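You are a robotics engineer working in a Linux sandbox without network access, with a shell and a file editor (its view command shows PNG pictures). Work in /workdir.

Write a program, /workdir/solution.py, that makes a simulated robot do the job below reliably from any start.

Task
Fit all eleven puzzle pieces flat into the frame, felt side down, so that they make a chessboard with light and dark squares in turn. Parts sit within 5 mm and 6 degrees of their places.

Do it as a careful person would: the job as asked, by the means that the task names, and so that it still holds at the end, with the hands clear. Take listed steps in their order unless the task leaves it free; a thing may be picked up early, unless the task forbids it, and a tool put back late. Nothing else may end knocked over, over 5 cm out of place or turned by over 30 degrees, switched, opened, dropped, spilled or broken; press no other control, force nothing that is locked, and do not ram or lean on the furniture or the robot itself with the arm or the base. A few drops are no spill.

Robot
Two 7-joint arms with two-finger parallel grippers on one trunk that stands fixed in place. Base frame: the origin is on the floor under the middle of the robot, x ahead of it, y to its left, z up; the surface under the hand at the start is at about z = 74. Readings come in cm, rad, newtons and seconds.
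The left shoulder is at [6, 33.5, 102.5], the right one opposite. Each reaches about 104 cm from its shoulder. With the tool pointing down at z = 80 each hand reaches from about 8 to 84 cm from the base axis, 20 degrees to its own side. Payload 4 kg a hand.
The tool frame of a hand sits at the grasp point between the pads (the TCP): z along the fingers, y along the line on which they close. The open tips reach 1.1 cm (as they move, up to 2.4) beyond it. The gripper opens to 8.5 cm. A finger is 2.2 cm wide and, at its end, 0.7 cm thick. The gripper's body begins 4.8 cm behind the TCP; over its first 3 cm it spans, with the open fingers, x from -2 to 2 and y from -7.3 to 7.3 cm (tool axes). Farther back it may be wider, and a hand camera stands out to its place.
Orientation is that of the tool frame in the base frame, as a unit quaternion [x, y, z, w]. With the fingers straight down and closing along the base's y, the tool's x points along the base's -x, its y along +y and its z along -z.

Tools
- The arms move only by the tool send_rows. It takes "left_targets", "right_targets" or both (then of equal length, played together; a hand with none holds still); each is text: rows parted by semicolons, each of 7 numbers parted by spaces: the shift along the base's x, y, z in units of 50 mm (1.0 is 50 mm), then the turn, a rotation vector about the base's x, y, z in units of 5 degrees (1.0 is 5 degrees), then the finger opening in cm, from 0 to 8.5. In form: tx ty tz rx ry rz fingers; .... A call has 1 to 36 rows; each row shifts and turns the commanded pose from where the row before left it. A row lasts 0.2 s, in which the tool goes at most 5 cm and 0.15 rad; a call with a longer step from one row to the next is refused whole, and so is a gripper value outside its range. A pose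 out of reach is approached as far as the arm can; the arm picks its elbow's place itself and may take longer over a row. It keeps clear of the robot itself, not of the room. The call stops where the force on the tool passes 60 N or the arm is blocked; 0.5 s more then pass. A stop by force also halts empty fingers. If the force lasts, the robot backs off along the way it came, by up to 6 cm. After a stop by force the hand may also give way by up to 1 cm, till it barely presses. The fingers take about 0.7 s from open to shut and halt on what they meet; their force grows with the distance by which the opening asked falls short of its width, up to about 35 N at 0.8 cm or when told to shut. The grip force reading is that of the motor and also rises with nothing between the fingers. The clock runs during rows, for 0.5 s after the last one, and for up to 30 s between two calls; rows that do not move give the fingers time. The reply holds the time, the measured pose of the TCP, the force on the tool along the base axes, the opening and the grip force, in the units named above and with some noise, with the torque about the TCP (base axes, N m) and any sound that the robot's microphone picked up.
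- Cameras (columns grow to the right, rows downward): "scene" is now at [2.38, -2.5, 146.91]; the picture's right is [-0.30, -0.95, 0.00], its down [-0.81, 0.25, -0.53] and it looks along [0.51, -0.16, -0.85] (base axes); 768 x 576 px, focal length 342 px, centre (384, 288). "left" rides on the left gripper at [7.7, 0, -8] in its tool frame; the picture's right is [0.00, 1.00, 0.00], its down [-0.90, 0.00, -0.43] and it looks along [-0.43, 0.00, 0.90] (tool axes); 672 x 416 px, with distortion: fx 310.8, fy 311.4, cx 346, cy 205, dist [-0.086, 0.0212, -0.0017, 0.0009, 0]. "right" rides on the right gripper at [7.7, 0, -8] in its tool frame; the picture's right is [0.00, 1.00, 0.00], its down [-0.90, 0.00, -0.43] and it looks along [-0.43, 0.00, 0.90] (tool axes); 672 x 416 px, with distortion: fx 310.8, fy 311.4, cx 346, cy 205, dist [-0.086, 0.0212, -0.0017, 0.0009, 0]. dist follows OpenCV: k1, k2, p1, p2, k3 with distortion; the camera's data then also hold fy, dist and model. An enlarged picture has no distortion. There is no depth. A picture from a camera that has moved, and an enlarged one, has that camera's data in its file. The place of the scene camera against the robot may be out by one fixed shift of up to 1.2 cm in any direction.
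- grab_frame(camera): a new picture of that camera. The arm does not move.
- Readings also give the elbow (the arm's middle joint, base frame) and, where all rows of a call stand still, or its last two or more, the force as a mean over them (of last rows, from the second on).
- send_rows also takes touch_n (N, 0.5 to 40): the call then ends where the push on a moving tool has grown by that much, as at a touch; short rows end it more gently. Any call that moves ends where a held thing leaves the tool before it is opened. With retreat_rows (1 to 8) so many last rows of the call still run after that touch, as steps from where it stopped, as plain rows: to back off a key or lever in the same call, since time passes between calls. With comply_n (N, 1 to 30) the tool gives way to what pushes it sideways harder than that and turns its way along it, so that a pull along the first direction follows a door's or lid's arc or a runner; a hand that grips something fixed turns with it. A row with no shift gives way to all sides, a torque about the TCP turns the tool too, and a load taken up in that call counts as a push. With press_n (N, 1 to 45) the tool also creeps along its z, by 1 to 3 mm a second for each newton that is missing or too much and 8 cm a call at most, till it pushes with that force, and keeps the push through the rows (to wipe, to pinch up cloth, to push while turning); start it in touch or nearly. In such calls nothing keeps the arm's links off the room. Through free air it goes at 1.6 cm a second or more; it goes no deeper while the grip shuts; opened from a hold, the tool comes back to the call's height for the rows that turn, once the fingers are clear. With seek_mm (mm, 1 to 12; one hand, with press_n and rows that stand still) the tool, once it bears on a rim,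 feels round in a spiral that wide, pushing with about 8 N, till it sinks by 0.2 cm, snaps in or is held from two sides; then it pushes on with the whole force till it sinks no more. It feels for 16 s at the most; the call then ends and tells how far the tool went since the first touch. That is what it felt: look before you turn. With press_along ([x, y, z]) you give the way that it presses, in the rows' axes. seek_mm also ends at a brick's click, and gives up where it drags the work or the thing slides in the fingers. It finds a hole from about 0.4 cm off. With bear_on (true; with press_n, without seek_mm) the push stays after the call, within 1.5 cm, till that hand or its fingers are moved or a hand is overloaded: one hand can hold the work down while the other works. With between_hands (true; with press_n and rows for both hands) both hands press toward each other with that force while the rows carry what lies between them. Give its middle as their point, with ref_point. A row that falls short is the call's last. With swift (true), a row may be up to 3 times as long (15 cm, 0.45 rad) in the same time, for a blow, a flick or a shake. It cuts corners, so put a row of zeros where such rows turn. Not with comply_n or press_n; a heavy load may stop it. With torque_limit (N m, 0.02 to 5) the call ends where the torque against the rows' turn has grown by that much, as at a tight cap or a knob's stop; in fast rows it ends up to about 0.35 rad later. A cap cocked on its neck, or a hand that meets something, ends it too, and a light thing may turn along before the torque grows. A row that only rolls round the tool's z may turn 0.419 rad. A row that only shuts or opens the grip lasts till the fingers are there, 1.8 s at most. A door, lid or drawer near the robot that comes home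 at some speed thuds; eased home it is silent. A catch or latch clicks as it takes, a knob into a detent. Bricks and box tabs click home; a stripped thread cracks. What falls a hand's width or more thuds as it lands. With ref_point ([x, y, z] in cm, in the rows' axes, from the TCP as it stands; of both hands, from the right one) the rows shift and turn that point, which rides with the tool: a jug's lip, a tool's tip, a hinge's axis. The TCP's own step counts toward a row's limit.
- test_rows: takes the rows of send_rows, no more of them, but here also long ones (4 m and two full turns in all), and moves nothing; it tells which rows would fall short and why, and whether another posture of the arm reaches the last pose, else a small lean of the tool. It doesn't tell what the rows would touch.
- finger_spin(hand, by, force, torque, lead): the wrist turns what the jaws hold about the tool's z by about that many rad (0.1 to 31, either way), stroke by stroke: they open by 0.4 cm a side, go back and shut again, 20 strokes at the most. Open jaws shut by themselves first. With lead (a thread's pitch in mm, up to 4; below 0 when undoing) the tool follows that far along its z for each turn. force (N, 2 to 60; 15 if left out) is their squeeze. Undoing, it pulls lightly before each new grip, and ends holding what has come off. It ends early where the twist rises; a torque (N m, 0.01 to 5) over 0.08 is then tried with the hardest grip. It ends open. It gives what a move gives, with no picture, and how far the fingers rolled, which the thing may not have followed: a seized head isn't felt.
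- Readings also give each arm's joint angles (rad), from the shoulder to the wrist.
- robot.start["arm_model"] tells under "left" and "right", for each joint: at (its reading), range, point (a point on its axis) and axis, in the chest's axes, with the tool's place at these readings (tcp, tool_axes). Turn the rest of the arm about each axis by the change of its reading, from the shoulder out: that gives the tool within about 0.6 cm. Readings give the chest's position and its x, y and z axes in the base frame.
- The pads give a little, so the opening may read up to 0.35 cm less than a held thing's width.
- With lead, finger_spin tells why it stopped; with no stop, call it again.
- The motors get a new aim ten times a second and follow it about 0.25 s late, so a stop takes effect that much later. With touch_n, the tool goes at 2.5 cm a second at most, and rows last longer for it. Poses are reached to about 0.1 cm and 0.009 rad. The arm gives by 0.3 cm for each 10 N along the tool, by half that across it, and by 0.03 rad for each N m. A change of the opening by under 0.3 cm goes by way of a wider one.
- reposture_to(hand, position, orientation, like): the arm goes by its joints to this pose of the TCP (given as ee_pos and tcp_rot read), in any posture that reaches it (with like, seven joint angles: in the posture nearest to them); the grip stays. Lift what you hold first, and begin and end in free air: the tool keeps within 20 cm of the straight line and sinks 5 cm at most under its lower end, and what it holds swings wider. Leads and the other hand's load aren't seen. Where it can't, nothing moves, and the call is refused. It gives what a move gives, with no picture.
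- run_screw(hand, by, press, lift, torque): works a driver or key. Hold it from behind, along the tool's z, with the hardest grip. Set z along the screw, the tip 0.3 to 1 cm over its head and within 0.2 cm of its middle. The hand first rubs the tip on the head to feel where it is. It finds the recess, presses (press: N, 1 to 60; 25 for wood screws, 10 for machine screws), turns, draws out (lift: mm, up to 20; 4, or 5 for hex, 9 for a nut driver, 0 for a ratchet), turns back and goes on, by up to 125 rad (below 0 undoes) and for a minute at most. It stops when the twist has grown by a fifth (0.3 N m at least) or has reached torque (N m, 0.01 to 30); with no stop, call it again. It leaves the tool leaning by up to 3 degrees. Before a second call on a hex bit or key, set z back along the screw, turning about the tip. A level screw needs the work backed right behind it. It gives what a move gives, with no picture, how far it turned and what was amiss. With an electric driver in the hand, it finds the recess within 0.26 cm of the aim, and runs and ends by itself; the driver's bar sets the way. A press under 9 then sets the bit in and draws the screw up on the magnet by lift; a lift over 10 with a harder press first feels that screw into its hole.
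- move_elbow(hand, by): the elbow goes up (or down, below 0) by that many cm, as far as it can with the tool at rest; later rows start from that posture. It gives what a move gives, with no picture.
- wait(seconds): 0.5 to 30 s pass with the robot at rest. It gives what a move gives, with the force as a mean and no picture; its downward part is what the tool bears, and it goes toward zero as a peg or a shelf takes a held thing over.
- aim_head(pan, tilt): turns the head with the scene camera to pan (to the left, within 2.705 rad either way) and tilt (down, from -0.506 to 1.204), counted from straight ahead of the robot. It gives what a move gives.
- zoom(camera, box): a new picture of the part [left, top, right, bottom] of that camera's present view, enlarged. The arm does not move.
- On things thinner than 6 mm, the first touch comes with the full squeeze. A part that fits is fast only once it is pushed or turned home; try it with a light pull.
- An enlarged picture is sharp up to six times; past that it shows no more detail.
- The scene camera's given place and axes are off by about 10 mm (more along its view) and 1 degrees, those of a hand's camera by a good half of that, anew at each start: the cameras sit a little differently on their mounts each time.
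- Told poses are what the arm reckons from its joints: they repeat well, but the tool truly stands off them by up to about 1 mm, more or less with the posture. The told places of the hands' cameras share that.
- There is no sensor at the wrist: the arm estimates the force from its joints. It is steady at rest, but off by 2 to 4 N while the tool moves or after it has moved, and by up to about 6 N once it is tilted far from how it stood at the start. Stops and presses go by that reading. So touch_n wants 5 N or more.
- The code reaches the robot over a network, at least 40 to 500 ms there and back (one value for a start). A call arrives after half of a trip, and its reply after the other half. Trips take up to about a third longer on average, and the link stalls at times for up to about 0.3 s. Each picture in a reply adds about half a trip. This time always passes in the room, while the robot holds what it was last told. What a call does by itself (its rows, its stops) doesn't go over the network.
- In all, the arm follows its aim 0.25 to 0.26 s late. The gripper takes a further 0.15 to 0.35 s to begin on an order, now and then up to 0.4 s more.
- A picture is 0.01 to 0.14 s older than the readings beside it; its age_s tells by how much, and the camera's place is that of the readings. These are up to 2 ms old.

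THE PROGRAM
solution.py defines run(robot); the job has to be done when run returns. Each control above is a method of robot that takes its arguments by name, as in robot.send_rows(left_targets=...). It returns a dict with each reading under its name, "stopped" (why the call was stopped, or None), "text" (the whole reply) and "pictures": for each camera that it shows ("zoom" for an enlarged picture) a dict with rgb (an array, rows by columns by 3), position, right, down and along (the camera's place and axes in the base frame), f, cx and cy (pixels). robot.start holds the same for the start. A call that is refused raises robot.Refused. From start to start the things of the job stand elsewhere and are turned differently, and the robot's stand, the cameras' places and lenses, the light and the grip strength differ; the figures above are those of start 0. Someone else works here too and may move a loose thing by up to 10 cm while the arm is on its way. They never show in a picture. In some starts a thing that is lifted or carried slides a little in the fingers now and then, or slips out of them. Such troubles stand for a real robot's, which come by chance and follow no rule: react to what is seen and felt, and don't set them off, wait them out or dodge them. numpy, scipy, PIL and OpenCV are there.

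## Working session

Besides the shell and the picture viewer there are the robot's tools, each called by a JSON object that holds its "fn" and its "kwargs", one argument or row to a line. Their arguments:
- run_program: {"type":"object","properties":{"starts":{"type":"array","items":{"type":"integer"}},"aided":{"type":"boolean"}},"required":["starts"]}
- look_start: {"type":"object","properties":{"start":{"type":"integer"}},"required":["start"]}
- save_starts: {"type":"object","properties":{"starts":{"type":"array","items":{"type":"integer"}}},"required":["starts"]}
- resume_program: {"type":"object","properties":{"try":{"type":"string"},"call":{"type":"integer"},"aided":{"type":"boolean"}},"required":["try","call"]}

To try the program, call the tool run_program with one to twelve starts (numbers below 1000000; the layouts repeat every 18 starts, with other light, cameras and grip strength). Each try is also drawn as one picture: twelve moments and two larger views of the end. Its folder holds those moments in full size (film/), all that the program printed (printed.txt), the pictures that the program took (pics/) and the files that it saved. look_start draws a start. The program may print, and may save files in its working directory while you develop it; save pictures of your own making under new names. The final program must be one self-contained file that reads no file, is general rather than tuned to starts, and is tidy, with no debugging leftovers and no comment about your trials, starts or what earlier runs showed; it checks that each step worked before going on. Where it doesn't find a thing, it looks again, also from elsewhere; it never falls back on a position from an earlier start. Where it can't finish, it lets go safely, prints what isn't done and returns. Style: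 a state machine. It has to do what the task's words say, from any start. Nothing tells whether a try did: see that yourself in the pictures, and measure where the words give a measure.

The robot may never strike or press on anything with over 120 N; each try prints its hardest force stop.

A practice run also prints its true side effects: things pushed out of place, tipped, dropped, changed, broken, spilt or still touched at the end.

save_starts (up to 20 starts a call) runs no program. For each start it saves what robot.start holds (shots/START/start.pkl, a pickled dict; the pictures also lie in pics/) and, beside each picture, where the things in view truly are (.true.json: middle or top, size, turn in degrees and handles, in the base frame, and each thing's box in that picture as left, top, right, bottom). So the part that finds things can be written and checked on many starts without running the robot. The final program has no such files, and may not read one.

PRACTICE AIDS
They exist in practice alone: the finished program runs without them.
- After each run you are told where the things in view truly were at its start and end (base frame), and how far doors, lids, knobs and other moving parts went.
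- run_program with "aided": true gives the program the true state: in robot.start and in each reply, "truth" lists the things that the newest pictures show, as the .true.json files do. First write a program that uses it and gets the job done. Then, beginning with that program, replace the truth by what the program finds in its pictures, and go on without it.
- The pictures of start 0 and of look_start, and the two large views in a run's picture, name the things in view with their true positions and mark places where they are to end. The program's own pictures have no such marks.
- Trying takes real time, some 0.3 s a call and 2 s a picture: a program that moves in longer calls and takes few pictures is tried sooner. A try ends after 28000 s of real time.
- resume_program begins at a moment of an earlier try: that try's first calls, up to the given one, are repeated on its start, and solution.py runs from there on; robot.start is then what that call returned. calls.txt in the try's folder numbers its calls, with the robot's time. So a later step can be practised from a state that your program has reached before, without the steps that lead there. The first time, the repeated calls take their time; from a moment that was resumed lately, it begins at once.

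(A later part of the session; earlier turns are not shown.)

```bash
cd /workdir && sed -n 315,375p src/a_geometry.py && sed -n 1,64p src/b_vision.py && cat src/c_arm.py
```

```text
    def __init__(self):
        self.shapes = [Shape(pattern) for pattern in PATTERNS]
        self.slots = solve_puzzle(self.shapes)
        self.owner = {}
        for index, (shape, slot) in enumerate(zip(self.shapes, self.slots)):
            self.owner.update({tuple(square): index for square in square_of(place(slot, shape.tops))})
        self.joints = []
        for (column, row), index in self.owner.items():
            for nx, ny in SIDES:
                other = self.owner.get((column + nx, row + ny), self.WALL)
                if other < index:
                    middle = CELL * (np.array([column, row]) - 3.5) + (nx, ny)
                    self.joints += [(index, other, middle + (-ny * s, nx * s), (nx, ny)) for s in (-0.9, 0.9)]
        self.closing = np.zeros((len(self.joints), len(self.shapes), 3))
        for k, (index, other, point, (nx, ny)) in enumerate(self.joints):
            for piece, sign in ((index, 1), (other, -1)):
                if piece != self.WALL:
                    x, y = point - self.slots[piece][:2, 3]
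                    self.closing[k, piece] = sign * np.array([nx, ny, x * ny - y * nx])

    def neighbours(self, index, side):
        """The pieces, or the wall, that a piece meets on one side."""
        return {self.owner.get((column + side[0], row + side[1]), self.WALL)
                for (column, row), owner in self.owner.items() if owner == index} - {index}

    def offset(self, index, pose):
        """Shift and turn of a pose in the frame from the piece's place."""
        slot = self.slots[index]
        return np.r_[pose[:2, 3] - slot[:2, 3], wrap(yaw_of(pose) - yaw_of(slot))]

    def best_pose(self, index, seated, alone=False):
        """Where a piece leaves the widest gaps, and the narrowest of them.

        Alone, it keeps clear of all that lies in the frame. Else it may touch that, to leave room for the pieces to come.
        """
        free = [index] if alone else [k for k in range(len(self.shapes)) if k == index or k not in seated]
        lying = {self.WALL, index, *seated}
        rows = [k for k, (a, b, _, _) in enumerate(self.joints) if {a, b} <= lying | set(free) and {a, b} & set(free)]
        gaps = PLAY - sum((self.closing[rows, k] @ self.offset(k, pose) for k, pose in seated.items() if k != index),
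                          np.zeros(len(rows)))
        closing = self.closing[rows][:, free].reshape(len(rows), 3 * len(free))
        may_touch = np.array([not alone and set(self.joints[k][:2]) <= lying for k in rows], bool)
        wanted, stiff = (2.3 if alone else 1.5) * PLAY, np.tile((1, 1, 6), len(free))

        def residuals(moves):
            left = gaps - closing @ moves
            return np.r_[np.where(may_touch, 4 * np.minimum(left, 0), np.maximum(wanted - left, 0) ** 2 / PLAY),
                         0.1 * stiff * moves]

        moves = least_squares(residuals, np.zeros(3 * len(free))).x if rows else np.zeros(3)
        x, y, turn = moves.reshape(-1, 3)[free.index(index)]
        slot = self.slots[index]
        narrowest = (gaps - closing @ moves).min() if rows else wanted
        return flat_pose(slot[0, 3] + x, slot[1, 3] + y, SEAT, yaw_of(slot) + turn), narrowest

    def intruder(self, index, seated):
        """The seated piece that reaches farthest into a piece's place."""
        rows = [k for k, joint in enumerate(self.joints) if index in joint[:2]]
        return max(seated, key=lambda k: np.max(self.closing[rows, k] @ self.offset(k, seated[k])))


# ----------------------------------------------------------------------------------- vision

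Fit = namedtuple("Fit", "pose support spread marks")
Marks = namedtuple("Marks", "points kinds pixels normals")

# How far a fit may stray from its first guess: x, y, z and the turns about them.
NEARBY = np.array([0.1, 0.1, 0.005, 0.02 * DEG, 0.02 * DEG, 1.5 * DEG])
FLAT = np.array([2, 2, 0.005, 0.02 * DEG, 0.02 * DEG, 20 * DEG])
ON_TABLE = np.array([1, 1, 0.1, 0.25 * DEG, 0.25 * DEG, 10 * DEG])
GRIPPED = np.array([0.15, 0.15, 0.06, 0.6 * DEG, 0.6 * DEG, 1.5 * DEG])
SLIDING = np.array([0.5, 0.12, 0.5, 0.7 * DEG, 10 * DEG, 1.2 * DEG])    # between pads that close along y
RESTING = np.array([2, 2, 0.4, 3 * DEG, 3 * DEG, 20 * DEG])
LEVEL = np.array([2, 2, 1.0, 0.4 * DEG, 0.4 * DEG, 20 * DEG])
ANY_WAY = np.array([2, 2, 1.0, 10 * DEG, 10 * DEG, 20 * DEG])


class View:
    """A picture without distortion, with the solids that hide parts of it."""

    def __init__(self, picture, mount=np.eye(4), solids=()):
        axes = np.column_stack([picture["right"], picture["down"], picture["along"]])
        self.told = make_pose(Rotation.from_matrix(axes).as_matrix(), picture["position"])
        self.pose = self.told @ mount
        self.eye = self.pose[:3, 3]
        self.focal = picture["f"]
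        self.centre = np.array([picture["cx"], picture["cy"]]) - 0.5
        self.solids = list(solids)
        self.rgb = np.asarray(picture["rgb"], np.float32)
        self.size = np.array(self.rgb.shape[1::-1])
        # Colours count against the table's own, so that shade and colour cast drop out.
        self.red, self.green, blue = cv2.split(cv2.GaussianBlur(self.rgb, (0, 0), 0.8) + 4)
        tones = np.log([self.red / self.green, self.green / blue, self.green])
        greenish = (tones[0] < -0.08) & (tones[1] > 0.04)
        usual = np.median(tones[:, greenish], axis=1) if greenish.sum() > 3000 else (-0.21, 0.21, np.median(tones[2]))
        self.warmth, yellowness, brightness = tones - np.reshape(usual, (3, 1, 1))
        self.layers = np.dstack([self.rgb, self.warmth]).astype(np.float32)
        self.not_table = ramp(self.warmth, 0.07, 0.19)
        self.table = (self.warmth < 0.11) & (self.green > blue)
        self.light = ramp(yellowness - 0.85 * self.warmth + 0.1 * brightness, -0.35, -0.19)
        self.dark = (1 - self.light) * (1 - 0.6 * ramp(self.warmth + 0.3 * brightness, 0.45, 0.65))
        self.felt = ramp(yellowness - self.warmth, 0.12, 0.3)

    def to_pixels(self, local):
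        return local[..., :2] / np.maximum(local[..., 2:], 1e-3) * self.focal + self.centre

    def project(self, points):
        return self.to_pixels((points - self.eye) @ self.pose[:3, :3])

    def on_plane(self, pixels, z):
        rays = np.c_[(pixels - self.centre) / self.focal, np.ones(len(pixels))] @ self.pose[:3, :3].T
        return self.eye + rays * (z - self.eye[2]) / np.minimum(rays[:, 2:], -0.05)

    def sees(self, points, solids=(), border=3):
        pixels = self.project(points)
        inside = np.all((pixels > border) & (pixels < self.size - 1 - border), axis=1)
        return inside & ~hidden(points, self.eye, [*self.solids, *solids])

    def sample(self, image, points, outside=0.0):
        """An image's values where a grid of points in space appears in it."""
        return cv2.remap(np.asarray(image, np.float32), self.project(points).astype(np.float32), None,
                         cv2.INTER_LINEAR, borderValue=outside)


def square_grid(middle, z, count, step):
# ------------------------------------------------------------------------------------- arms

NO_WAY = 100.0                      # the cost of what cannot be done
ROWS_PER_CALL = 36


def glide(start, goal, turn=0.0, swing=0.0, count=25):
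    """Poses from start to goal that go round the vertical by turn.

    With swing 0 the TCP goes straight, with swing 1 the wrist does.
    """
    shares = np.linspace(0, 1, count)[:, None]
    rest = Rotation.from_rotvec(-turn * UP) * Rotation.from_matrix(goal[:3, :3] @ start[:3, :3].T)
    turns = Rotation.from_rotvec(shares * turn * UP) * Rotation.from_rotvec(shares * rest.as_rotvec())
    axes, straight = turns.as_matrix() @ start[:3, :3], start + shares[..., None] * (goal - start)
    return make_pose(axes, straight[:, :3, 3] + swing * WRIST * (axes[:, :, 2] - straight[:, :3, 2]) * (1, 1, 0))


def paced(path, step):
    """Poses along a path, at most a step and a like turn apart, and closer at both ends."""
    rotations, positions = Rotation.from_matrix(path[:, :3, :3]), path[:, :3, 3]
    efforts = np.maximum(np.linalg.norm(np.diff(positions, axis=0), axis=1) / step,
                         (rotations[1:] * rotations[:-1].inv()).magnitude() / min(step / 4, 0.13))
    marks = np.r_[0, np.cumsum(efforts + 1e-6)]
    speeds = np.r_[0.4, np.ones(int(marks[-1] + 0.2)), 0.4]
    at = np.minimum(np.r_[0, np.cumsum(speeds)] / speeds.sum() * marks[-1], marks[-1])
    return make_pose(Slerp(marks, rotations)(at).as_matrix(),
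                     np.column_stack([np.interp(at, marks, values) for values in positions.T]))


def viewpoint(point, distance, yaw, lean):
    """The tool pose in which the hand's camera looks at a point."""
    axes = tool_axes(yaw, lean)
    return make_pose(axes, point - axes @ (CAMERA_AT + distance * CAMERA_ALONG))


class Arm:
    """One arm: what it reaches, how it moves and what its camera sees."""

    def __init__(self, robot, side):
        self.robot, self.side = robot, side
        sign = 1 if side == "left" else -1
        self.shoulder = np.array(robot.start["chest position"]) + (6, 33.5 * sign, 0)
        self.rest = make_pose(tool_axes(26 * DEG * sign, 0), (40, 50 * sign, TABLE_Z + 34))
        self.mount, self.calibrated, self.opening = np.eye(4), False, WIDE_OPEN
        self.read(robot.start)

    def read(self, reply):
        self.tool = make_pose(Rotation.from_quat(reply[f"{self.side}_tcp_rot"]).as_matrix(), reply[f"{self.side}_ee_pos"])
        self.width, self.stopped = reply[f"{self.side}_grip_width"], reply["stopped"]

    def posture(self, tools):
        """The wrist's distance from the shoulder, its bend and its roll, with the elbow up."""
        way = tools[..., :3, 3] - WRIST * tools[..., :3, 2] - self.shoulder
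        distance, ahead = np.linalg.norm(way, axis=-1), unit(way)
        cosine = np.clip((distance ** 2 + FOREARM ** 2 - UPPER_ARM ** 2) / (2 * distance * FOREARM), -1, 1)[..., None]
        forearm = cosine * ahead - np.sqrt(1 - cosine ** 2) * unit(UP - ahead * ahead[..., 2:])
        x, y, z = np.einsum("...i,...ij->j...", forearm, tools[..., :3, :3])
        return distance, np.arccos(np.clip(z, -1, 1)), np.arctan2(y, x)

    def strain(self, tools):
        """How near the arm comes to its limits in each pose; NO_WAY and more beyond them."""
        distance, bend, roll = self.posture(tools)
        nearness = np.array([(distance - 66) / 6, (34 - distance) / 7, (bend - 1.7) / 0.2,
                             (0.75 - bend) / 0.35, (abs(roll) - 2.3) / 0.5])
        return np.sum(1.5 * np.clip(nearness, 0, 2) ** 2 + NO_WAY * (nearness > 1), axis=0)

    def rows(self, path):
        shifts = np.diff(path[:, :3, 3], axis=0) / 5
        turns = Rotation.from_matrix(path[1:, :3, :3] @ np.swapaxes(path[:-1, :3, :3], 1, 2)).as_rotvec() / (5 * DEG)
        return [" ".join(f"{value:.5f}" for value in (*shift, *turn, self.opening)) for shift, turn in zip(shifts, turns)]

    def reaches(self, path):
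        """Whether the robot itself finds a path from the present pose in reach."""
        rows = ";".join(self.rows(np.array([self.tool, *path])))
        return "fall short" not in self.robot.test_rows(**{f"{self.side}_targets": rows})["text"]

    def send(self, rows, **options):
        for first in range(0, len(rows), ROWS_PER_CALL):
            text = ";".join(rows[first:first + ROWS_PER_CALL])
            self.read(self.robot.send_rows(**{f"{self.side}_targets": text}, **options))
            if self.stopped:
                return False
        return True

    def follow(self, path, step=4.0, **options):
        """Go along the poses and come to rest; tells whether the whole way was made."""
        poses = paced(np.array([self.tool, *path]), step)
        done = self.send(self.rows(np.array([*poses, poses[-1]])), **options)
        return done and mismatch(self.tool, poses[-1])[0] < 0.6

    def move(self, goal, step=2.5):
        return self.follow([goal], step)

    def feel(self, goal, force=6.0, step=0.15):
        """Creep toward a pose; tells whether it was reached without a touch."""
        return self.follow([goal], step, touch_n=force)

    def settle(self, goal):
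        """Go to a nearby pose as exactly as the arm can."""
        for _ in range(3):
            distance, angle = mismatch(self.tool, goal)
            if distance + 3 * angle < 0.035:
                break
            if not self.move(goal, 1.0):
                return False
        return True

    def lift(self, height):
        """Go straight up, and on where the way ends because a thing has left the fingers."""
        goal = raised(self.tool, height)
        return self.move(goal, 1.5) or "left the tool" in str(self.stopped) and self.move(goal, 1.5)

    def set_fingers(self, opening):
        self.opening = float(np.clip(opening, 0, WIDE_OPEN))
        self.send(self.rows(np.array([self.tool] * 2)))

    def squeezes(self):
        return self.width > self.opening + 0.35

    def holds(self, grip):
        return self.squeezes() and abs(self.width + 0.1 - grip.width) < 0.5

    def straighten(self):
        """Go to the resting pose by the joints, with the elbow up."""
        self.read(self.robot.reposture_to(hand=self.side, position=self.rest[:3, 3].tolist(),
                                          orientation=Rotation.from_matrix(self.rest[:3, :3]).as_quat().tolist(),
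                                          like=[-0.45, 0.25, 0.0, 1.5, 0.0, 1.4, 0.0]))

    def look(self):
        height, width = self.robot.start["pictures"][self.side]["rgb"].shape[:2]
        picture = self.robot.zoom(camera=self.side, box=[0, 0, width, height])["pictures"]["zoom"]
        # The edges of a held piece show right up to the pads.
        return View(picture, self.mount, [hand_boxes(self.tool, self.width + 0.6 * self.squeezes())])
```

```bash
cd /workdir && cat src/d_world.py
```

```text
# -------------------------------------------------------------------------------- the table

FRAME_EDGES = frame_edges()
FRAME_BOX = np.array([[(-FRAME_OUT, -FRAME_OUT, 0), (FRAME_OUT, FRAME_OUT, RIM)]])
MAP_STEP, MAP_MIDDLE, MAP_COUNT = 0.25, np.array([55.0, -8.0]), 290
TALL = 60.0
# The slopes in degrees at which a lost piece is sought, each with the number of its rolls.
TUMBLES = ((0, 1), (18, 8), (38, 8), (63, 12), (90, 24), (120, 8), (155, 8), (180, 1))


def box_corners(box, margin=0.0):
    return np.array(list(product(*zip(box[0] - margin, box[1] + margin))))


def map_index(points):
    """Column and row of the maps under each point."""
    return np.clip(np.rint((points[..., :2] - MAP_MIDDLE) / MAP_STEP) + MAP_COUNT, 0, 2 * MAP_COUNT).astype(np.int32)


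def map_values(image, points):
    index = map_index(points)
    return image[index[..., 1], index[..., 0]]


def widened(image, margin):
    size = 2 * int(round(margin / MAP_STEP)) + 1
    return cv2.dilate(image, cv2.getStructuringElement(cv2.MORPH_ELLIPSE, (size, size)))


class World:
    """What is known of the table: the frame, the pieces and whatever else stands there."""

    def __init__(self):
        self.puzzle = Puzzle()
        self.shapes = self.puzzle.shapes
        self.table, self.frame = TABLE_Z, None
        self.loose = {}                 # poses in the base frame
        self.seated = {}                # poses in the puzzle frame
        self.in_doubt = False           # a picture has gone against what is known of the board
        self.clutter = np.zeros((2 * MAP_COUNT + 1,) * 2, np.float32)
        self.table_top = self.clutter > 0

    def poses(self):
        return {**self.loose, **{index: self.frame @ pose for index, pose in self.seated.items()}}

    def solids(self, without=None):
        return [(pose, self.shapes[index].boxes) for index, pose in self.poses().items() if index != without]

    def missing(self):
        return [index for index in range(len(self.shapes)) if index not in self.poses()]

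    def over_frame(self, point, margin=0.0):
        return abs(place(np.linalg.inv(self.frame), point[None])[0, :2]).max() < FRAME_OUT + margin

    # Room to move.

    def map_clutter(self, view):
        """Heights of unknown things, from their outlines in a picture of the head camera."""
        grid = square_grid(MAP_MIDDLE, self.table, MAP_COUNT, MAP_STEP)
        known = view.table.astype(np.uint8)
        for pose, boxes in [(self.frame, FRAME_BOX), *self.solids()]:
            for box in boxes:
                cv2.fillConvexPoly(known, cv2.convexHull(view.project(place(pose, box_corners(box, 0.9))).astype(np.int32)), 1)
        known = cv2.morphologyEx(known, cv2.MORPH_CLOSE, np.ones((5, 5), np.uint8))
        self.table_top = view.sample(table_outline(view), grid) > 0.5
        standing = distance_transform_edt(self.table_top) * MAP_STEP > 1.5
        self.clutter[:] = 0
        heights = (0, 1, 2, 3, 4, 5, 6, 8, 10, 14, 20, TALL)
        for low, high in zip(heights, heights[1:]):
            standing &= view.sample(known, grid + low * UP) < 0.5
            self.clutter[standing] = high
        points = grid[self.table_top][:, :2].astype(np.float32)
        yaw = wrap(cv2.minAreaRect(points)[2] * DEG, 90 * DEG)
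        ahead = np.array([np.cos(yaw), np.sin(yaw)])
        self.clutter[grid[..., :2] @ ahead > (points @ ahead).max()] = TALL        # a wall may stand behind the table

    def relief(self, without=None, clutter=True):
        """A map of heights over the table."""
        relief = np.zeros_like(self.clutter)
        for half, height in ((FRAME_OUT, RIM), (FRAME_IN, FLOOR)):
            corners = place(self.frame, half * np.array([(1, 1, 0), (-1, 1, 0), (-1, -1, 0), (1, -1, 0)]))
            cv2.fillConvexPoly(relief, map_index(corners), height)
        cubes = [place(pose, box_corners(box)) for pose, boxes in self.solids(without) for box in boxes]
        for corners in sorted(cubes, key=lambda corners: corners[:, 2].max()):
            cv2.fillConvexPoly(relief, cv2.convexHull(map_index(corners)), corners[:, 2].max() - self.table)
        return np.maximum(relief, self.clutter * clutter)

    def room(self, relief, points):
        """The least height of each set of points over the relief."""
        return np.min(points[..., 2] - self.table - map_values(relief, points), axis=-1)

    def free_spots(self, without):
        """Places on the table with room for a piece and the fingers round it, and how much room."""
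        taken = (self.relief(without) > 0) | widened((~self.table_top).astype(np.uint8), 3.0).astype(bool)
        room = distance_transform_edt(~taken)[::12, ::12] * MAP_STEP
        spots = square_grid(MAP_MIDDLE, self.table + THICK, MAP_COUNT, MAP_STEP)[::12, ::12]
        return spots[room > 6], room[room > 6]

    # Measuring.

    def find_frame(self, view, middle, radius, solids=()):
        """Search a view for the frame, and keep the quarter turn that is nearest to the known one."""
        score, guess = match_frame(view, middle, self.table, radius, solids)
        fit, check = (fit_pose(view, guess, FRAME_EDGES, freedom, (1.0, 0.5, 0.3), solids) for freedom in (FLAT, LEVEL))
        if score < 0.25 or check.support < 0.4:
            return False
        known = 0.0 if self.frame is None else yaw_of(self.frame)
        self.frame = flat_pose(*fit.pose[:2, 3], self.table, known + wrap(yaw_of(fit.pose) - known, 90 * DEG))
        return True

    def see_board(self, view, solids=()):
        """Measure the frame and the pieces in it; gives the frame's pose as this view has it."""
        solids = [*solids, *((pose, self.shapes[index].boxes) for index, pose in self.loose.items())]
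        rim = FRAME_EDGES[~hidden(place(self.frame, FRAME_EDGES[:, :3]), view.eye, self.solids())]
        pieces = [moved_edges(pose, self.shapes[index].light_edges) for index, pose in self.seated.items()]
        whole = fit_pose(view, self.frame, np.concatenate([rim, *pieces]), ON_TABLE, (0.7, 0.3, 0.1), solids)
        frame = fit_pose(view, whole.pose, rim, NEARBY, (0.2, 0.1), solids)
        if min(whole.support, frame.support) < 0.5:
            self.in_doubt = True
            return None
        for index, pose in self.seated.items():
            fit = fit_pose(view, frame.pose @ pose, self.shapes[index].light_edges, NEARBY, solids=solids)
            if fit.support > 0.6:
                self.seated[index] = flattened(between(frame.pose, fit.pose), SEAT)
            elif view.sees(place(frame.pose @ pose, self.shapes[index].tops), solids).all():
                self.in_doubt = True
        self.frame = flattened(frame.pose, self.table)
        return frame.pose

    def see_piece(self, view, index, guess, freedom, solids=()):
        """The pose of a piece near a guess, or None where the picture does not bear it out."""
        shape = self.shapes[index]
        fit = fit_pose(view, guess, shape.light_edges, freedom, (0.7, 0.4, 0.2, 0.1), solids)
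        return fit if fit.support > 0.6 and len(fit.marks.points) >= 18 else None

    def explained(self, view, without):
        """How well the frame and the other pieces, lying where they are known to, account for each pixel of a view."""
        cubes = [(place(pose, box_corners(box)), 1 + light) for index, pose in self.poses().items() if index != without
                 for box, light in zip(self.shapes[index].boxes, self.shapes[index].light)]
        cubes.sort(key=lambda cube: -np.linalg.norm(cube[0].mean(0) - view.eye))
        labels = np.zeros(view.light.shape, np.uint8)
        for corners, label in [(place(self.frame, box_corners(FRAME_BOX[0])), 3), *cubes]:
            pixels = view.project(corners)
            if abs(pixels).max() < 3000:
                cv2.fillConvexPoly(labels, cv2.convexHull(pixels.astype(np.int32)), int(label))
        bare = (labels == 3) * (1 - view.light) * (view.warmth > 0.35)
        usual = cv2.blur(view.red * bare, (151, 151)) / np.maximum(cv2.blur(bare, (151, 151)), 1e-3)
        frame = view.dark * ramp(view.red / np.maximum(usual, 1), 0.6, 0.85)       # a dark square is duller than the frame
        return ramp(np.choose(labels, (0, view.dark, view.light, frame)), 0.5, 1)

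    def clear(self, view):
        """Where a view shows the table, or things on it, past the hand."""
        pixels = np.mgrid[2:view.size[0]:4, 2:view.size[1]:4].T
        points = view.on_plane(pixels.reshape(-1, 2), self.table)
        clear = view.sees(points, border=0) & map_values(self.table_top, points)
        return cv2.resize(clear.reshape(pixels.shape[:2]).astype(np.float32), view.size)

    def evidence(self, views, index):
        return Evidence(self.shapes[index], views, [(self.explained(view, index), self.clear(view)) for view in views])

    def find_on_table(self, view, index, point, radius, freedom=FLAT, rises=(0.0,)):
        """Search a view for a piece that lies flat on the table, or seems to lie higher by one of the rises."""
        shape, explained = self.shapes[index], self.explained(view, index)
        planes = [flat_pose(*point[:2], self.table + THICK + rise) for rise in rises]
        score, guess = max((match_shapes(view, [shape], plane, radius, explained)[0] for plane in planes),
                           key=lambda match: match[0])
        fit = fit_pose(view, guess, shape.edges, freedom, (0.6, 0.3, 0.1))
        shown = view.sees(place(fit.pose, shape.tops))
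        return fit if shown.sum() >= 4 and score > np.where(shown, 0.65, -0.3).sum() and fit.support > 0.7 else None

    def find_anyhow(self, views, index, point, radius):
        """Search views for a piece that may lie on other things, lean on them or have tumbled."""
        shape, evidence = self.shapes[index], self.evidence(views, index)
        ground = cv2.erode(self.relief(index, clutter=False), np.ones((3, 3), np.uint8))
        outside, middle = np.r_[shape.corners, shape.faces.points[::2]], shape.cubes.mean(0)
        grid = square_grid(point, self.table + SEAT, int(radius / 0.7), 0.7)
        news = cv2.blur(evidence.news(grid), (5, 5)) * map_values(self.table_top, grid)
        spots = grid[news >= np.sort(news, axis=None)[-200]]

        def best_place(*angles):
            pose = make_pose(Rotation.from_euler("ZXZ", angles, degrees=True).as_matrix(), spots.mean(0)) @ flat_pose(*-middle)
            shifts = spots - spots.mean(0)
            shifts[:, 2] = -self.room(ground, place(pose, shape.corners) + shifts[:, None])
            scores = evidence.weigh(pose, shifts)[0]
            return scores.max(), flat_pose(*shifts[scores.argmax()]) @ pose

        def refined(guess):
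            def pose_for(values):
                return guess @ flat_pose(*middle) @ twist(values * np.repeat((0.3, 5 * DEG), 3)) @ flat_pose(*-middle)

            def cost(values):
                """A piece rests on something, and as low as it can."""
                pose = pose_for(values)
                afloat, height = self.room(ground, place(pose, outside)), place(pose, middle[None])[0, 2]
                return (2 if afloat > 0 else 30) * afloat ** 2 + height - evidence.weigh(pose)[0][0]

            fit = minimize(cost, np.zeros(6), method="Nelder-Mead", options={"initial_simplex": np.eye(7, 6), "maxfev": 250})
            return fit.fun, pose_for(fit.x)

        guesses = []
        for slope, rolls in TUMBLES:
            places = [best_place(yaw, slope, 360 * k / rolls) for yaw, k in product(range(0, 360, 15), range(rolls))]
            guesses += sorted(places, key=lambda item: -item[0])[:1 + rolls // 4]
        guesses.sort(key=lambda item: -item[0])
        fits = [refined(guess) for _, guess in guesses[:12]]
        _, pose = min(fits, key=lambda item: item[0] + 100 * (not evidence.bears_out(item[1])))
        self.debug = pose, evidence.weigh(pose), sorted((round(float(TABLE_Z - f), 1), int(slope_of(p) / DEG)) for f, p in fits)[::-1]
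        if not evidence.bears_out(pose):
            return None
        if slope_of(pose) > STEEP:
            return pose
        fits = [fit for view in views if (fit := self.see_piece(view, index, pose, ANY_WAY))]
        return max(fits, key=lambda fit: fit.support * len(fit.marks.points)).pose if fits else None

    def see_again(self, view, index):
        """The pose of a loose piece in a new view, or None where it is no longer there."""
        pose = self.loose[index]
        if slope_of(pose) > STEEP:
            return pose if self.evidence([view], index).bears_out(pose) else None
        if self.on_table(pose):
            fit = self.find_on_table(view, index, pose[:3, 3], 3.0)
        else:
            fit = self.see_piece(view, index, pose, ANY_WAY)
        return fit.pose if fit else None

    def sort_pieces(self, sightings):
        """Tell which piece lies at which spot on the table, given each spot with a view of it."""
        wanted = self.missing() + [index for index, pose in self.loose.items() if self.on_table(pose)]
        if not wanted or not sightings:
            return
        shapes = [self.shapes[index] for index in wanted]
        matches = [match_shapes(view, shapes, flat_pose(*spot), 3.0) for spot, view in sightings]
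        scores = np.array([[score for score, _ in row] for row in matches])
        for row, column in zip(*linear_sum_assignment(-scores)):
            (_, view), (score, guess), shape = sightings[row], matches[row][column], shapes[column]
            if score > 0.65 * len(shape.cells) and fit_pose(view, guess, shape.edges, LEVEL).support > 0.6:
                self.loose[wanted[column]] = flattened(fit_pose(view, guess, shape.edges, FLAT).pose, self.table + THICK)

    def rise(self, index, pose):
        """How far the highest square of a piece stands over the finished board, for a pose in the frame."""
        return place(pose, self.shapes[index].tops)[:, 2].max() - SEAT

    def over_place(self, index, pose, reach=0.35, turn=4 * DEG):
        x, y, yaw = self.puzzle.offset(index, pose)
        return np.hypot(x, y) < reach and abs(yaw) < turn

    def nearly_home(self, index):
        """Whether a loose piece lies flat beside its place, or stands just proud of it."""
        pose = between(self.frame, self.loose[index])
        rise = self.rise(index, pose)
        return rise < 0.45 and self.over_place(index, pose, 1.2, 15 * DEG) or rise < 1.4 and self.over_place(index, pose)

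    def on_table(self, pose):
        return abs(pose[2, 3] - self.table - THICK) < 0.15 and slope_of(pose) < 2 * DEG

    def lies_free(self, index, pose):
        """Whether a pose keeps a piece out of the frame's wood and out of the other pieces."""
        relief = widened(self.relief(index, clutter=False), 0.25)
        return self.room(relief, place(pose, self.shapes[index].corners)) > -0.3

    def forget(self, index):
        self.loose.pop(index, None)
        self.seated.pop(index, None)

    def file(self, index, pose):
        """Enter a piece as seated or as loose, given its pose in the frame."""
        self.forget(index)
        if self.over_place(index, pose) and self.rise(index, pose) < 0.45:
            self.seated[index] = flattened(pose, SEAT)
        else:
            self.loose[index] = self.frame @ pose
```

```bash
cd /workdir && cat src/e_plan.py
```

```text
# ---------------------------------------------------------------------------------- planning

Move = namedtuple("Move", "index arm number grip spot")     # without a spot, the piece goes into the frame

HOVER = 4.5                         # over the grip, for the last look
CARRY = SEAT + 0.9                  # under a carried piece, over the table
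TIP_ROOM = 0.12                     # between the fingertips and what lies in the frame
NEW_GRIP = 4.0                      # the cost of setting a piece down to grip it anew
WITHDRAWN = flat_pose(0, 0, -6.0)   # the hand, drawn back along its fingers from a piece that stands aslant
CALIBRATION_VIEWS = ((22, 0, 0), (15, -75, 18), (15, 0, -14), (15, 0, 7), (15, 75, 0))    # distance, yaw, lean


def roomy_hand(grip):
    return hand_points(grip.width, grip.width + OPEN_BY)


class Planner:
    """Chooses the next piece, its arm and its grip, and the ways of the hands."""

    def __init__(self, world, arms):
        self.world, self.arms, self.puzzle = world, arms, world.puzzle
        self.failures = Counter()       # by piece, arm and grip
        self.tried_for_calibration = set()
        self.hands = [np.array([place(grip.tool, roomy_hand(grip)) for grip in shape.grips], np.float32)
                      for shape in world.shapes]
        self.rests = [self._rests(index) for index in range(len(world.shapes))]
        self.fitting = [self._fitting(index) for index in range(len(world.shapes))]

    def _rests(self, index):
        """For each grip, how far short of its seat the piece stays for fingers over each other piece and the rim."""
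        shape, count = self.world.shapes[index], len(self.world.shapes)
        owners = np.full((16, 16), count)
        for (column, row), owner in self.puzzle.owner.items():
            owners[column + 4, row + 4] = owner
        tops = np.r_[np.full(count, SEAT), RIM]
        rests = np.zeros((len(shape.grips), count + 1), np.float32)
        for rest, grip in zip(rests, shape.grips):
            points = place(self.puzzle.slots[index] @ grip.tool,
                           np.concatenate([finger_points(grip.width + extra) for extra in (0, RELEASE_BY)]))
            points = (points[points[:, 2] < SEAT + TIP_ROOM, None] + list(product((-0.2, 0.2), (-0.2, 0.2), (0,)))).reshape(-1, 3)
            under = owners[tuple(square_of(points).T + 4)]
            np.maximum.at(rest, under, tops[under] + TIP_ROOM - points[:, 2])
        rests[:, index] = 0
        return rests

    def _fitting(self, index):
        """The cost of fitting a piece in with each grip, for each set of pieces that lie in the frame."""
        drops = self.rests[index][None, :, -1]
        for rest in self.rests[index].T[:-1]:
            drops = np.concatenate([drops, np.maximum(drops, rest)])
        sets = np.arange(len(drops))
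        closed = np.array([(self.puzzle.WALL in near) | (sets & sum(1 << k for k in near if k >= 0) > 0)
                           for near in (self.puzzle.neighbours(index, side) for side in SIDES)], np.float32)
        walls = closed[:2] + closed[2:]
        company = (0.7 * (walls == 2) + 0.5 * (walls == 0)).sum(0)
        open_sides = 4 - closed.sum(0)
        return (company[:, None] + drops * (3 + open_sides[:, None]) + 25 * np.maximum(drops - 1, 0)).astype(np.float32)

    def drop(self, move):
        return self.rests[move.index][move.number, [*self.world.seated, -1]].max()

    def grip_costs(self, index, arm, grips=()):
        grips = grips or self.world.shapes[index].grips
        return np.array([grip.cost + 3 * self.failures[index, arm.side, tuple(grip.tool[:3, 0].round(1))] for grip in grips])

    def note_failure(self, move):
        self.failures[move.index, move.arm.side, tuple(move.grip.tool[:3, 0].round(1))] += 1

    def pick_costs(self, index):
        """For each arm, the cost of each grip on a piece where it lies."""
        world, pose = self.world, self.world.loose[index]
        relief, points = world.relief(index), place(pose, self.hands[index])
        crowding = (NO_WAY * (world.room(widened(relief, 0.25), points) < 0.1)
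                    + 2.0 * (world.room(widened(relief, 1.25), points) < 0.1))
        crowding += NO_WAY * (world.room(relief, place(pose, world.shapes[index].tops)) < -0.6)      # it lies under another
        tools = pose @ world.shapes[index].tools
        return {arm: crowding + self.grip_costs(index, arm) + np.maximum(arm.strain(tools), arm.strain(raised(tools, HOVER)))
                for arm in self.arms}

    def place_costs(self, index, frame):
        """For each arm, the cost of reaching a piece's place in the frame with each grip."""
        tools = frame @ self.puzzle.slots[index] @ self.world.shapes[index].tools
        return {arm: np.maximum(arm.strain(tools), arm.strain(raised(tools, HOVER))) for arm in self.arms}

    def order(self, costs):
        """For each piece, the least cost of the whole rest of the job if it comes next."""
        least = {index: (self.fitting[index] + np.float32(cost)).min(1).tolist() for index, cost in costs.items()}
        done = sum(1 << index for index in self.world.seated)
        rest = {}

        def total(present, index):
            after = present | 1 << index
            if after not in rest:
                rest[after] = min((total(after, other) for other in least if not after >> other & 1), default=0.0)
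            return least[index][present] + rest[after]

        return {index: total(done, index) for index in least}

    def options(self, frame, picks):
        """The cost of each piece's grips for each arm, taken at once or after a new grip, and the best order."""
        direct, later = {}, {}
        for index, pick in picks.items():
            reach = self.place_costs(index, frame)
            first = NEW_GRIP + min(cost.min() for cost in pick.values())
            direct[index] = np.array([pick[arm] + reach[arm] for arm in self.arms])
            later[index] = np.array([first + self.grip_costs(index, arm) + reach[arm] for arm in self.arms])
        return direct, later, self.order({index: np.minimum(direct[index], later[index]).min(0) for index in picks})

    def choose_turn(self):
        """Turn the board in the frame to the quarter that is easiest to build."""
        picks = {index: self.pick_costs(index) for index in self.world.loose}
        frames = [self.world.frame @ flat_pose(0, 0, 0, k * 90 * DEG) for k in range(4)]
        self.world.frame = min(frames, key=lambda frame: min(self.options(frame, picks)[2].values()))

    def moves(self, among, favourite=None):
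        """The moves that could come next for some of the pieces, the best first."""
        world = self.world
        picks = {index: self.pick_costs(index) for index in world.loose}
        direct, later, totals = self.options(world.frame, picks)
        done = sum(1 << index for index in world.seated)
        for index in sorted(among, key=lambda index: totals[index] - 1.0 * (index == favourite)):
            if slope_of(world.loose[index]) > STEEP:
                yield from filter(None, [self.turn_over(index)])
                continue
            at_once, anew = direct[index] + self.fitting[index][done], later[index] + self.fitting[index][done]
            side, number = np.unravel_index(at_once.argmin(), at_once.shape)
            staged = self.stage(index, picks[index], anew) if anew.min() < at_once.min() else None
            if staged:
                yield staged
            if at_once.min() < NO_WAY:
                yield Move(index, self.arms[side], number, world.shapes[index].grips[number], None)

    def spots(self, index, near):
        """Poses on the free parts of the table, and the cost of each for a piece that comes from nearby."""
        spots, room = self.world.free_spots(index)
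        yaws = Rotation.from_rotvec(np.outer(np.arange(0, 360, 20) * DEG, UP)).as_matrix()
        costs = 2 * (1 - ramp(room, 6, 10)) + 0.03 * np.linalg.norm(spots - near[:3, 3], axis=1)
        return make_pose(np.tile(yaws, (len(spots), 1, 1)), np.repeat(spots, len(yaws), axis=0)), np.repeat(costs, len(yaws))

    def nearest_spot(self, move, pose):
        """Where to put a held piece that cannot go into the frame."""
        poses, costs = self.spots(move.index, pose)
        costs = costs + move.arm.strain(poses @ move.grip.tool) + abs(wrap(yaw_of(poses) - yaw_of(pose)))
        return poses[costs.argmin()] if len(poses) else flattened(pose, self.world.table + THICK)

    def stage(self, index, picks, finals):
        """The move to a free spot from which the best final grip can be taken."""
        shape = self.world.shapes[index]
        side, final = np.unravel_index(finals.argmin(), finals.shape)
        poses, costs = self.spots(index, self.world.loose[index])
        if finals.min() >= NO_WAY or not len(poses):
            return None
        costs = costs + 2 * self.arms[side].strain(poses @ shape.tools[final])
        best = NO_WAY, None
        for arm in self.arms:
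            for number in np.argsort(picks[arm])[:40:3]:
                totals = picks[arm][number] + costs + arm.strain(poses @ shape.tools[number])
                if totals.min() < best[0]:
                    best = totals.min(), Move(index, arm, number, shape.grips[number], poses[totals.argmin()])
        return best[1]

    def turn_over(self, index):
        """The move that stands a tumbled piece on a free spot, as little steep as the hand can."""
        world, shape, pose = self.world, self.world.shapes[index], self.world.loose[index]
        near, wide = (widened(world.relief(index), margin) for margin in (0.25, 1.5))
        spots, spot_costs = self.spots(index, pose)
        offers = []
        for grip in shape.grips_from_above(pose):
            points = place(grip.tool, roomy_hand(grip))
            upright = make_pose(tool_axes(0, 0), (0, 0, 0)) @ np.linalg.inv(grip.tool)
            tilt = np.clip(slope_of(upright) - 0.9 * STEEP, 0, 80 * DEG)
            aslant = twist(np.r_[0, 0, 0, tilt * unit(np.cross(upright[:3, 2], UP))]) @ upright
            if slope_of(aslant) > 90 * DEG or grip.depth > HOVER or world.room(near, place(pose, points)) < 0.1:
                continue
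            corners = place(aslant, shape.corners)
            ends = spots @ flat_pose(*-corners.mean(0)[:2], -THICK - corners[:, 2].min()) @ aslant
            for arm in self.arms:
                costs = (spot_costs + arm.strain(ends @ grip.tool) + arm.strain(ends @ grip.tool @ WITHDRAWN)
                         + 0.3 * abs(wrap(yaw_of(ends @ grip.tool) - yaw_of(pose @ grip.tool)))
                         + arm.strain(np.array([pose, raised(pose, HOVER)]) @ grip.tool).max()
                         + self.grip_costs(index, arm, [grip]) + 2 * tilt + 10 * slope_of(aslant))
                offers += [(costs[k], Move(index, arm, None, grip, ends[k])) for k in np.argsort(costs)[:600:10]
                           if costs[k] < NO_WAY and world.room(wide, place(ends[k], points)) > 0.4]
        offers.sort(key=lambda offer: offer[0])
        return next((move for _, move in offers[:300] if self.carrying_way(move, pose) is not None), None)

    def lifted(self, index, pose):
        """A pose of a piece, raised to the height at which it is carried."""
        lowest = place(pose, self.world.shapes[index].corners)[:, 2].min()
        return raised(pose, max(self.world.table + CARRY - lowest, 1.0))

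    def goal(self, move):
        """Where a move carries its piece."""
        return self.lifted(move.index, self.world.frame @ self.puzzle.slots[move.index] if move.spot is None else move.spot)

    def carrying_way(self, move, pose):
        index, arm, _, grip, _ = move
        points = np.concatenate([hand_points(grip.width), place(np.linalg.inv(grip.tool), self.world.shapes[index].corners)])
        return self.route(arm, self.lifted(index, pose) @ grip.tool, self.goal(move) @ grip.tool, points, index)

    def route(self, arm, start, goal, points, without=None):
        """The easiest way for a hand, and the points that ride with it, over everything on the table."""
        relief = widened(self.world.relief(without), 1.5)
        best = NO_WAY, None
        for way_round, swing in product((0, -1, 1), (0, 0.5, 1)):
            turn = wrap(yaw_of(goal) - yaw_of(start)) + 2 * np.pi * way_round
            path = glide(start, goal, turn, swing)
            lift = max(0.7 - self.world.room(relief, place(path, points)).min(), 0)
            path = raised(path, lift)
            strain = arm.strain(path)[1:]
            flips = abs(np.diff(arm.posture(path)[2])).max() > 1.5
            cost = (strain[np.argmax(strain < NO_WAY):].max()       # an arm that starts beyond its limits may come back
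                    + NO_WAY * (flips or lift > 25) + 0.5 * lift + 0.3 * abs(turn) + 0.5 * swing)
            if without is not None:
                cost += 5 * (1 - map_values(self.world.table_top, path[:, :3, 3]).min())
            if cost < best[0]:
                best = cost, path
        return best[1]

    def easiest(self, tools, costs):
        """The arm and the number of the tool pose, out of several, that are least trouble."""
        totals = np.array([costs + arm.strain(tools) + 0.2 * abs(wrap(yaw_of(tools) - yaw_of(arm.tool)))
                           + 0.02 * np.linalg.norm(tools[:, :3, 3] - arm.tool[:3, 3], axis=1) for arm in self.arms])
        side, number = np.unravel_index(totals.argmin(), totals.shape)
        return self.arms[side], number

    def blocked(self, tools, points, margin=1.5):
        return NO_WAY * (self.world.room(widened(self.world.relief(), margin), place(tools, points)) < 1)

    def best_view(self, point, distance, others=()):
        """How to look down on a point: straight, or from another side than in some other tool poses."""
        tools = np.array([viewpoint(point, distance, yaw * DEG, lean * DEG)
                          for yaw, lean in product(range(0, 360, 30), (25, 12, 0, 37, 50))])
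        costs = self.blocked(tools, hand_points(WIDE_OPEN)) + 2 * abs(tools[:, 2, 0] - np.sin(25 * DEG))
        for other in others:
            costs += 6 * (1 - ramp(np.linalg.norm((tools - other) @ np.r_[CAMERA_AT, 1], axis=1), 0, 14))
        arm, number = self.easiest(tools, costs)
        return arm, tools[number]

    def best_touch(self, index, pose):
        """The arm, tool pose and opening that put the corners of the fingertips on two high squares of a piece."""
        tops = place(pose, self.world.shapes[index].tops)
        tools, openings, costs = [], [], []
        for (first, second), lean in product(permutations(tops, 2), np.array([10, 20, 32]) * DEG):
            x, y, _ = second - first
            opening, top = np.hypot(x, y) - 0.7, max(first[2], second[2])
            if opening < 5.5:
                axes = tool_axes(np.arctan2(x, -y), lean)
                middle = np.r_[(first + second)[:2] / 2, top]
                tools.append(make_pose(axes, middle + axes @ (PAD, 0, -tip_reach(opening))))
                openings.append(opening)
                costs.append(2 * lean - 0.3 * opening - 3 * top + 0.5 * np.linalg.norm(middle - tops.mean(0)))
        arm, number = self.easiest(np.array(tools), costs + self.blocked(np.array(tools), body_points()))
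        return arm, tools[number], openings[number]

    def nudged(self, index, pose):
        """Where to draw a piece: toward its place if it lies in the frame, else toward open table."""
        world = self.world
        goal = world.frame @ self.puzzle.slots[index]
        if not world.over_frame(pose[:3, 3], -1.0):
            poses, costs = self.spots(index, pose)
            goal = flat_pose(*poses[costs.argmin(), :3, 3], yaw_of(pose)) if len(poses) else pose
        shift, turn = (goal[:3, 3] - pose[:3, 3]) * (1, 1, 0), wrap(yaw_of(goal) - yaw_of(pose))
        shift *= min(1, 2.0 / (np.linalg.norm(shift) + 1e-6))
        return flat_pose(*(pose[:3, 3] + shift), np.clip(turn, -20 * DEG, 20 * DEG)) @ flat_pose(*-pose[:3, 3]) @ pose

    def calibration_views(self, arm):
        """The piece that an arm can look at most easily from several sides, and the tool poses for it."""
        views, costs = {}, {}
        for index, pose in self.world.loose.items():
            x, y, _ = pose[:3, 3] - arm.shoulder
            views[index] = np.array([viewpoint(pose[:3, 3], distance, np.arctan2(y, x) + yaw * DEG, lean * DEG)
                                     for distance, yaw, lean in CALIBRATION_VIEWS])
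            costs[index] = (np.max(arm.strain(views[index]) + self.blocked(views[index], hand_points(WIDE_OPEN), 3.0))
                            + 0.02 * abs(np.hypot(x, y) - 48) + 20 * (index in self.tried_for_calibration))
        index = min(costs, key=costs.get)
        return index, views[index]
```

```bash
cd /workdir && sed -n 1,270p src/f_job.py
```

```text
# ----------------------------------------------------------------------------- state machine

State = Enum("State", "START SURVEY CALIBRATE FIND_FRAME PLAN APPROACH GRASP CARRY ALIGN INSERT RELEASE SET_DOWN "
                      "TIP_OVER VERIFY NUDGE SLIPPED SEARCH SWEEP INSPECT DONE")

HEAD_AIMS = ((-0.15, 0.98), (0.1, 0.9), (-0.45, 0.9))
ENTRY_TRIES = ((0, 0, 6), (0, 0, 10), (0.07, 0.07, 12), (-0.07, -0.07, 12), (0.07, -0.07, 12), (-0.07, 0.07, 12))
SLIDES = ((0, 0), (0.6, 0), (0.2, 12), (0.2, -12), (0.3, 25), (0.3, -25))      # drop and turn of a piece in the fingers
TOO_TIGHT = -0.08                   # a gap this far below nothing will not take a piece
LIMITS = {State.SURVEY: 14, State.CALIBRATE: 8, State.FIND_FRAME: 10, State.PLAN: 120, State.SEARCH: 25,
          State.CARRY: 60, State.NUDGE: 30, State.INSPECT: 20}


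class GiveUp(Exception):
    """The job cannot be finished."""


class Job:
    """Each state is a method that does one step, checks it and names the next state."""

    def __init__(self, robot):
        self.robot = robot
        self.arms = [Arm(robot, "left"), Arm(robot, "right")]
        self.world = World()
        self.planner = Planner(self.world, self.arms)
        self.visits = Counter()
        self.head_mount, self.anchors, self.surveyed = np.eye(4), [], None
        self.ready = False              # the cameras are calibrated and the board's turn is chosen
        self.move = self.arm = self.index = None
        self.held = None                # the pose of the held piece in the tool frame
        self.gripped = None             # the same, as of the grip or of the last slide
        self.board = None               # the frame's pose as the working hand last saw it
        self.last_seen = None           # the pose of the piece in work, while the world does not list it
        self.entries = 0
        self.swept, self.stuck, self.nudges = set(), set(), Counter()

    def run(self):
        state = State.START
        try:
            while state is not State.DONE:
                self.visits[state] += 1
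                if self.visits[state] > LIMITS.get(state, np.inf):
                    raise GiveUp(f"too many tries at {state.name}")
                state = getattr(self, state.name.lower())()
            print("All eleven pieces lie in the frame.")
        except (GiveUp, self.robot.Refused) as reason:
            left = [PATTERNS[index] for index in range(len(PATTERNS)) if index not in self.world.seated]
            print(f"Not finished ({reason}). Pieces not in the frame: {', '.join(left) or 'none, but not confirmed'}.")
        with suppress(self.robot.Refused, GiveUp):
            self.let_go()
            for arm in self.arms:
                self.park(arm)

    # Moving about.

    def go(self, arm, goal, points, step=4.0, without=None):
        """Take a hand to a pose over everything on the table."""
        path = self.planner.route(arm, arm.tool, goal, points, without)
        if path is None or not arm.reaches([*path, goal]):
            return False
        legs = [path[:1], path[1:], [goal]] if path[-1, 2, 3] > goal[2, 3] + 0.3 else [[*path[1:-1], goal]]
        return all(arm.follow(leg, step) for leg in legs)

    def park(self, arm):
        if mismatch(arm.tool, arm.rest)[0] < 2:
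            return
        if not self.go(arm, arm.rest, hand_points(arm.opening)):
            arm.lift(max(self.world.table + 22 - arm.tool[2, 3], 0))
            arm.straighten()

    def travel(self, arm, goal, opening=WIDE_OPEN):
        """Take an empty hand to a pose, with the other one out of the way."""
        for other in self.arms:
            if other is not arm:
                self.park(other)
        self.arm, arm.opening = arm, opening
        if self.go(arm, goal, hand_points(opening, arm.width)):
            return True
        self.park(arm)
        arm.straighten()
        return self.go(arm, goal, hand_points(opening))

    def look_round(self, point, distance, count):
        """Views of a point by the hand cameras, one at a time: from straight above, and then from other sides."""
        tried = []
        for _ in range(count):
            arm, tool = self.planner.best_view(point, distance, tried)
            tried.append(tool)
            if self.travel(arm, tool):
                yield arm.look()

    def load(self):
        """The points of the working hand and of the piece in it, in the tool frame."""
        return np.concatenate([hand_points(self.move.grip.width), place(self.held, self.world.shapes[self.index].corners)])

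    def tool_for(self, pose):
        """The tool pose that brings the held piece to a pose."""
        return pose @ np.linalg.inv(self.held)

    def see_held(self, view):
        """Measure how the piece sits in the fingers: as it was gripped, unless a slide explains the picture better."""
        tool, grip = self.arm.tool, self.move.grip
        pads = flattened(grip.tool @ flat_pose(0, 0, tip_reach(grip.width) - 0.5), -0.4)
        edges = moved_edges(np.linalg.inv(pads), self.world.shapes[self.index].light_edges)
        steady = fit_pose(view, tool @ self.gripped @ pads, edges, GRIPPED, (0.3, 0.15, 0.1))
        slid = max((fit_pose(view, tool @ self.held @ pads @ twist([0, 0, -drop, 0, turn * DEG, 0]), edges, SLIDING,
                             (0.5, 0.3, 0.15, 0.1)) for drop, turn in SLIDES),
                   key=lambda fit: fit.support * len(fit.marks.points))
        fit = slid if slid.support > steady.support + 0.08 else steady
        if fit.support < 0.6 or len(fit.marks.points) < 15:
            return False
        self.held = between(tool, fit.pose @ np.linalg.inv(pads))
        if fit is slid:
            self.gripped = self.held
        return True

    def let_go(self):
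        """Lower what the hand holds until it rests on something, and open the fingers."""
        if self.held is None:
            return
        arm = self.arm
        if arm.squeezes():
            lowest = place(arm.tool, self.load())[:, 2].min()
            arm.feel(raised(arm.tool, self.world.table - 0.3 - lowest), step=0.25)
        self.open_and_rise()

    def open_and_rise(self):
        arm = self.arm
        self.last_seen, self.held = arm.tool @ self.held, None
        arm.set_fingers(self.move.grip.width + RELEASE_BY)
        if slope_of(self.last_seen) > 0.8 * STEEP:
            arm.move(arm.tool @ WITHDRAWN, 1.0)
        arm.lift(HOVER)

    def trouble(self):
        """The state that follows a step which failed with a piece in the hand."""
        if not self.arm.holds(self.move.grip):
            return State.SLIPPED
        self.planner.note_failure(self.move)
        if self.move.spot is not None:
            self.let_go()
            return State.SEARCH
        spot = self.planner.nearest_spot(self.move, self.arm.tool @ self.held)
        self.move = self.move._replace(spot=spot)
        return State.CARRY

    # Getting to know the table and the cameras.

    def start(self):
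        for arm in self.arms:
            arm.straighten()
        return State.SURVEY

    def survey(self):
        """Find the frame, the loose pieces and the clutter with the head camera."""
        world = self.world
        for arm in self.arms:
            self.park(arm)
        for pan, tilt in HEAD_AIMS:
            self.robot.aim_head(pan=pan, tilt=tilt)
            overview = View(self.robot.grab_frame(camera="scene")["pictures"]["scene"], self.head_mount)
            known = world.frame
            if not world.find_frame(overview, MAP_MIDDLE, 45):
                continue
            if self.anchors and mismatch(known, world.frame)[0] < 1.0 and mismatch(known, world.frame)[1] < 3 * DEG:
                world.frame = known
            spots = [spot for spot in light_spots(overview, world.table + THICK) if not world.over_frame(spot)]
            world.sort_pieces(self.close_ups(overview, spots))
            world.map_clutter(overview)
            if self.ready or not world.missing():
                break
        if world.frame is None or not (world.loose or self.ready):
            raise GiveUp("the frame and its pieces are not to be seen")
        if not self.anchors:
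            self.surveyed = overview, world.frame, dict(world.loose)
            return State.CALIBRATE
        if not self.ready:
            self.planner.choose_turn()
            self.ready = True
        return State.PLAN

    def close_ups(self, overview, spots):
        """Each spot with an enlarged picture that shows it whole."""
        views, sightings = [], []
        for spot in spots:
            area = spot + np.array(list(product((-5, 5), (-5, 5), (0,))))
            view = next((view for view in views if view.sees(area).all()), None)
            if view is None:
                picture = self.robot.zoom(camera="scene", box=box_round(overview, area, 4, 0.3))["pictures"]["zoom"]
                view = View(picture, self.head_mount)
                views.append(view)
            sightings.append((spot, view))
        return sightings

    def calibrate(self):
        """Look at one piece from several sides and touch it, for a camera's mount and the table's height."""
        world = self.world
        arm = next(arm for arm in self.arms if not arm.calibrated)
        index, tools = self.planner.calibration_views(arm)
        sightings, pose = [], world.loose[index]
        for tool in tools:
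            view = arm.look() if self.travel(arm, tool) else None
            fit = view and world.find_on_table(view, index, pose[:3, 3], 6.0, LEVEL, np.arange(-4, 4.1))
            if fit:
                sightings.append((view, fit))
            elif not sightings:
                break
        if len(sightings) >= 4:
            _, pose, disagreement = solve_mount(sightings, world.table)
            top = self.touch(arm, pose, world.shapes[index]) if disagreement < 4 else None
            if top is not None:
                arm.mount, world.loose[index], _ = solve_mount(sightings, top - THICK)
                world.table = np.mean([top - THICK] + [world.table for other in self.arms if other.calibrated])
                arm.calibrated = True
                self.anchors.append((self.surveyed[2][index], world.loose[index]))
        self.planner.tried_for_calibration.add(index)
        return State.FIND_FRAME if all(arm.calibrated for arm in self.arms) else State.CALIBRATE

    def touch(self, arm, pose, shape):
        """The height of a piece's top, felt with the closed fingertips."""
        point = place(pose, shape.tops)[np.linalg.norm(shape.cells - shape.cells.mean(0), axis=1).argmin()]
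        tool = make_pose(tool_axes(yaw_of(arm.tool), 0), point + tip_reach(0) * UP)
        if not self.travel(arm, raised(tool, HOVER), 0.0) or not arm.move(raised(tool, 1.5)):
            return None
        arm.feel(raised(tool, -1.3), step=0.1)
        top = arm.tool[2, 3] - tip_reach(0) if arm.stopped else None
        arm.lift(HOVER)
        return top

    def find_frame(self):
        """Measure the frame with a hand camera, and correct the head camera by what the hands have measured."""
        world = self.world
        for view in self.look_round(world.frame[:3, 3], 27, 3):
            if world.find_frame(view, world.frame[:3, 3], 13) and world.see_board(view) is not None:
                self.anchors.append((self.surveyed[1], world.frame))
                break
        self.head_mount = solve_head_mount(self.surveyed[0], self.anchors)
        return State.SURVEY

    # Moving one piece.

    def plan(self):
        world = self.world
        for index in world.missing():
            if (index, bool(world.loose)) not in self.swept:       # once at first, and once when all else is done
                self.index = index
                return State.SWEEP
        if world.missing() and not world.loose:
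            raise GiveUp("a piece is nowhere to be found")
        strays = [index for index, pose in world.loose.items() if not world.on_table(pose)]
        if not world.loose or world.in_doubt and not strays:
            return State.INSPECT
        for index in strays:
            if world.nearly_home(index) and self.nudges[index] < 2:
                self.index = index
                return State.NUDGE
        for group in filter(None, (strays, list(world.loose))):
            if self.choose_move(group):
                return self.make_room()
            self.index = min(group, key=self.nudges.__getitem__)
            if self.nudges[self.index] < 6:
                return State.NUDGE
        raise GiveUp("no grip serves for the pieces that are left")

    def choose_move(self, among):
        """Take up the best move for which there is a way to carry the piece."""
        for _ in range(30):
            self.move = next(self.planner.moves(among, self.index), None)
            if self.move is None:
                break
```

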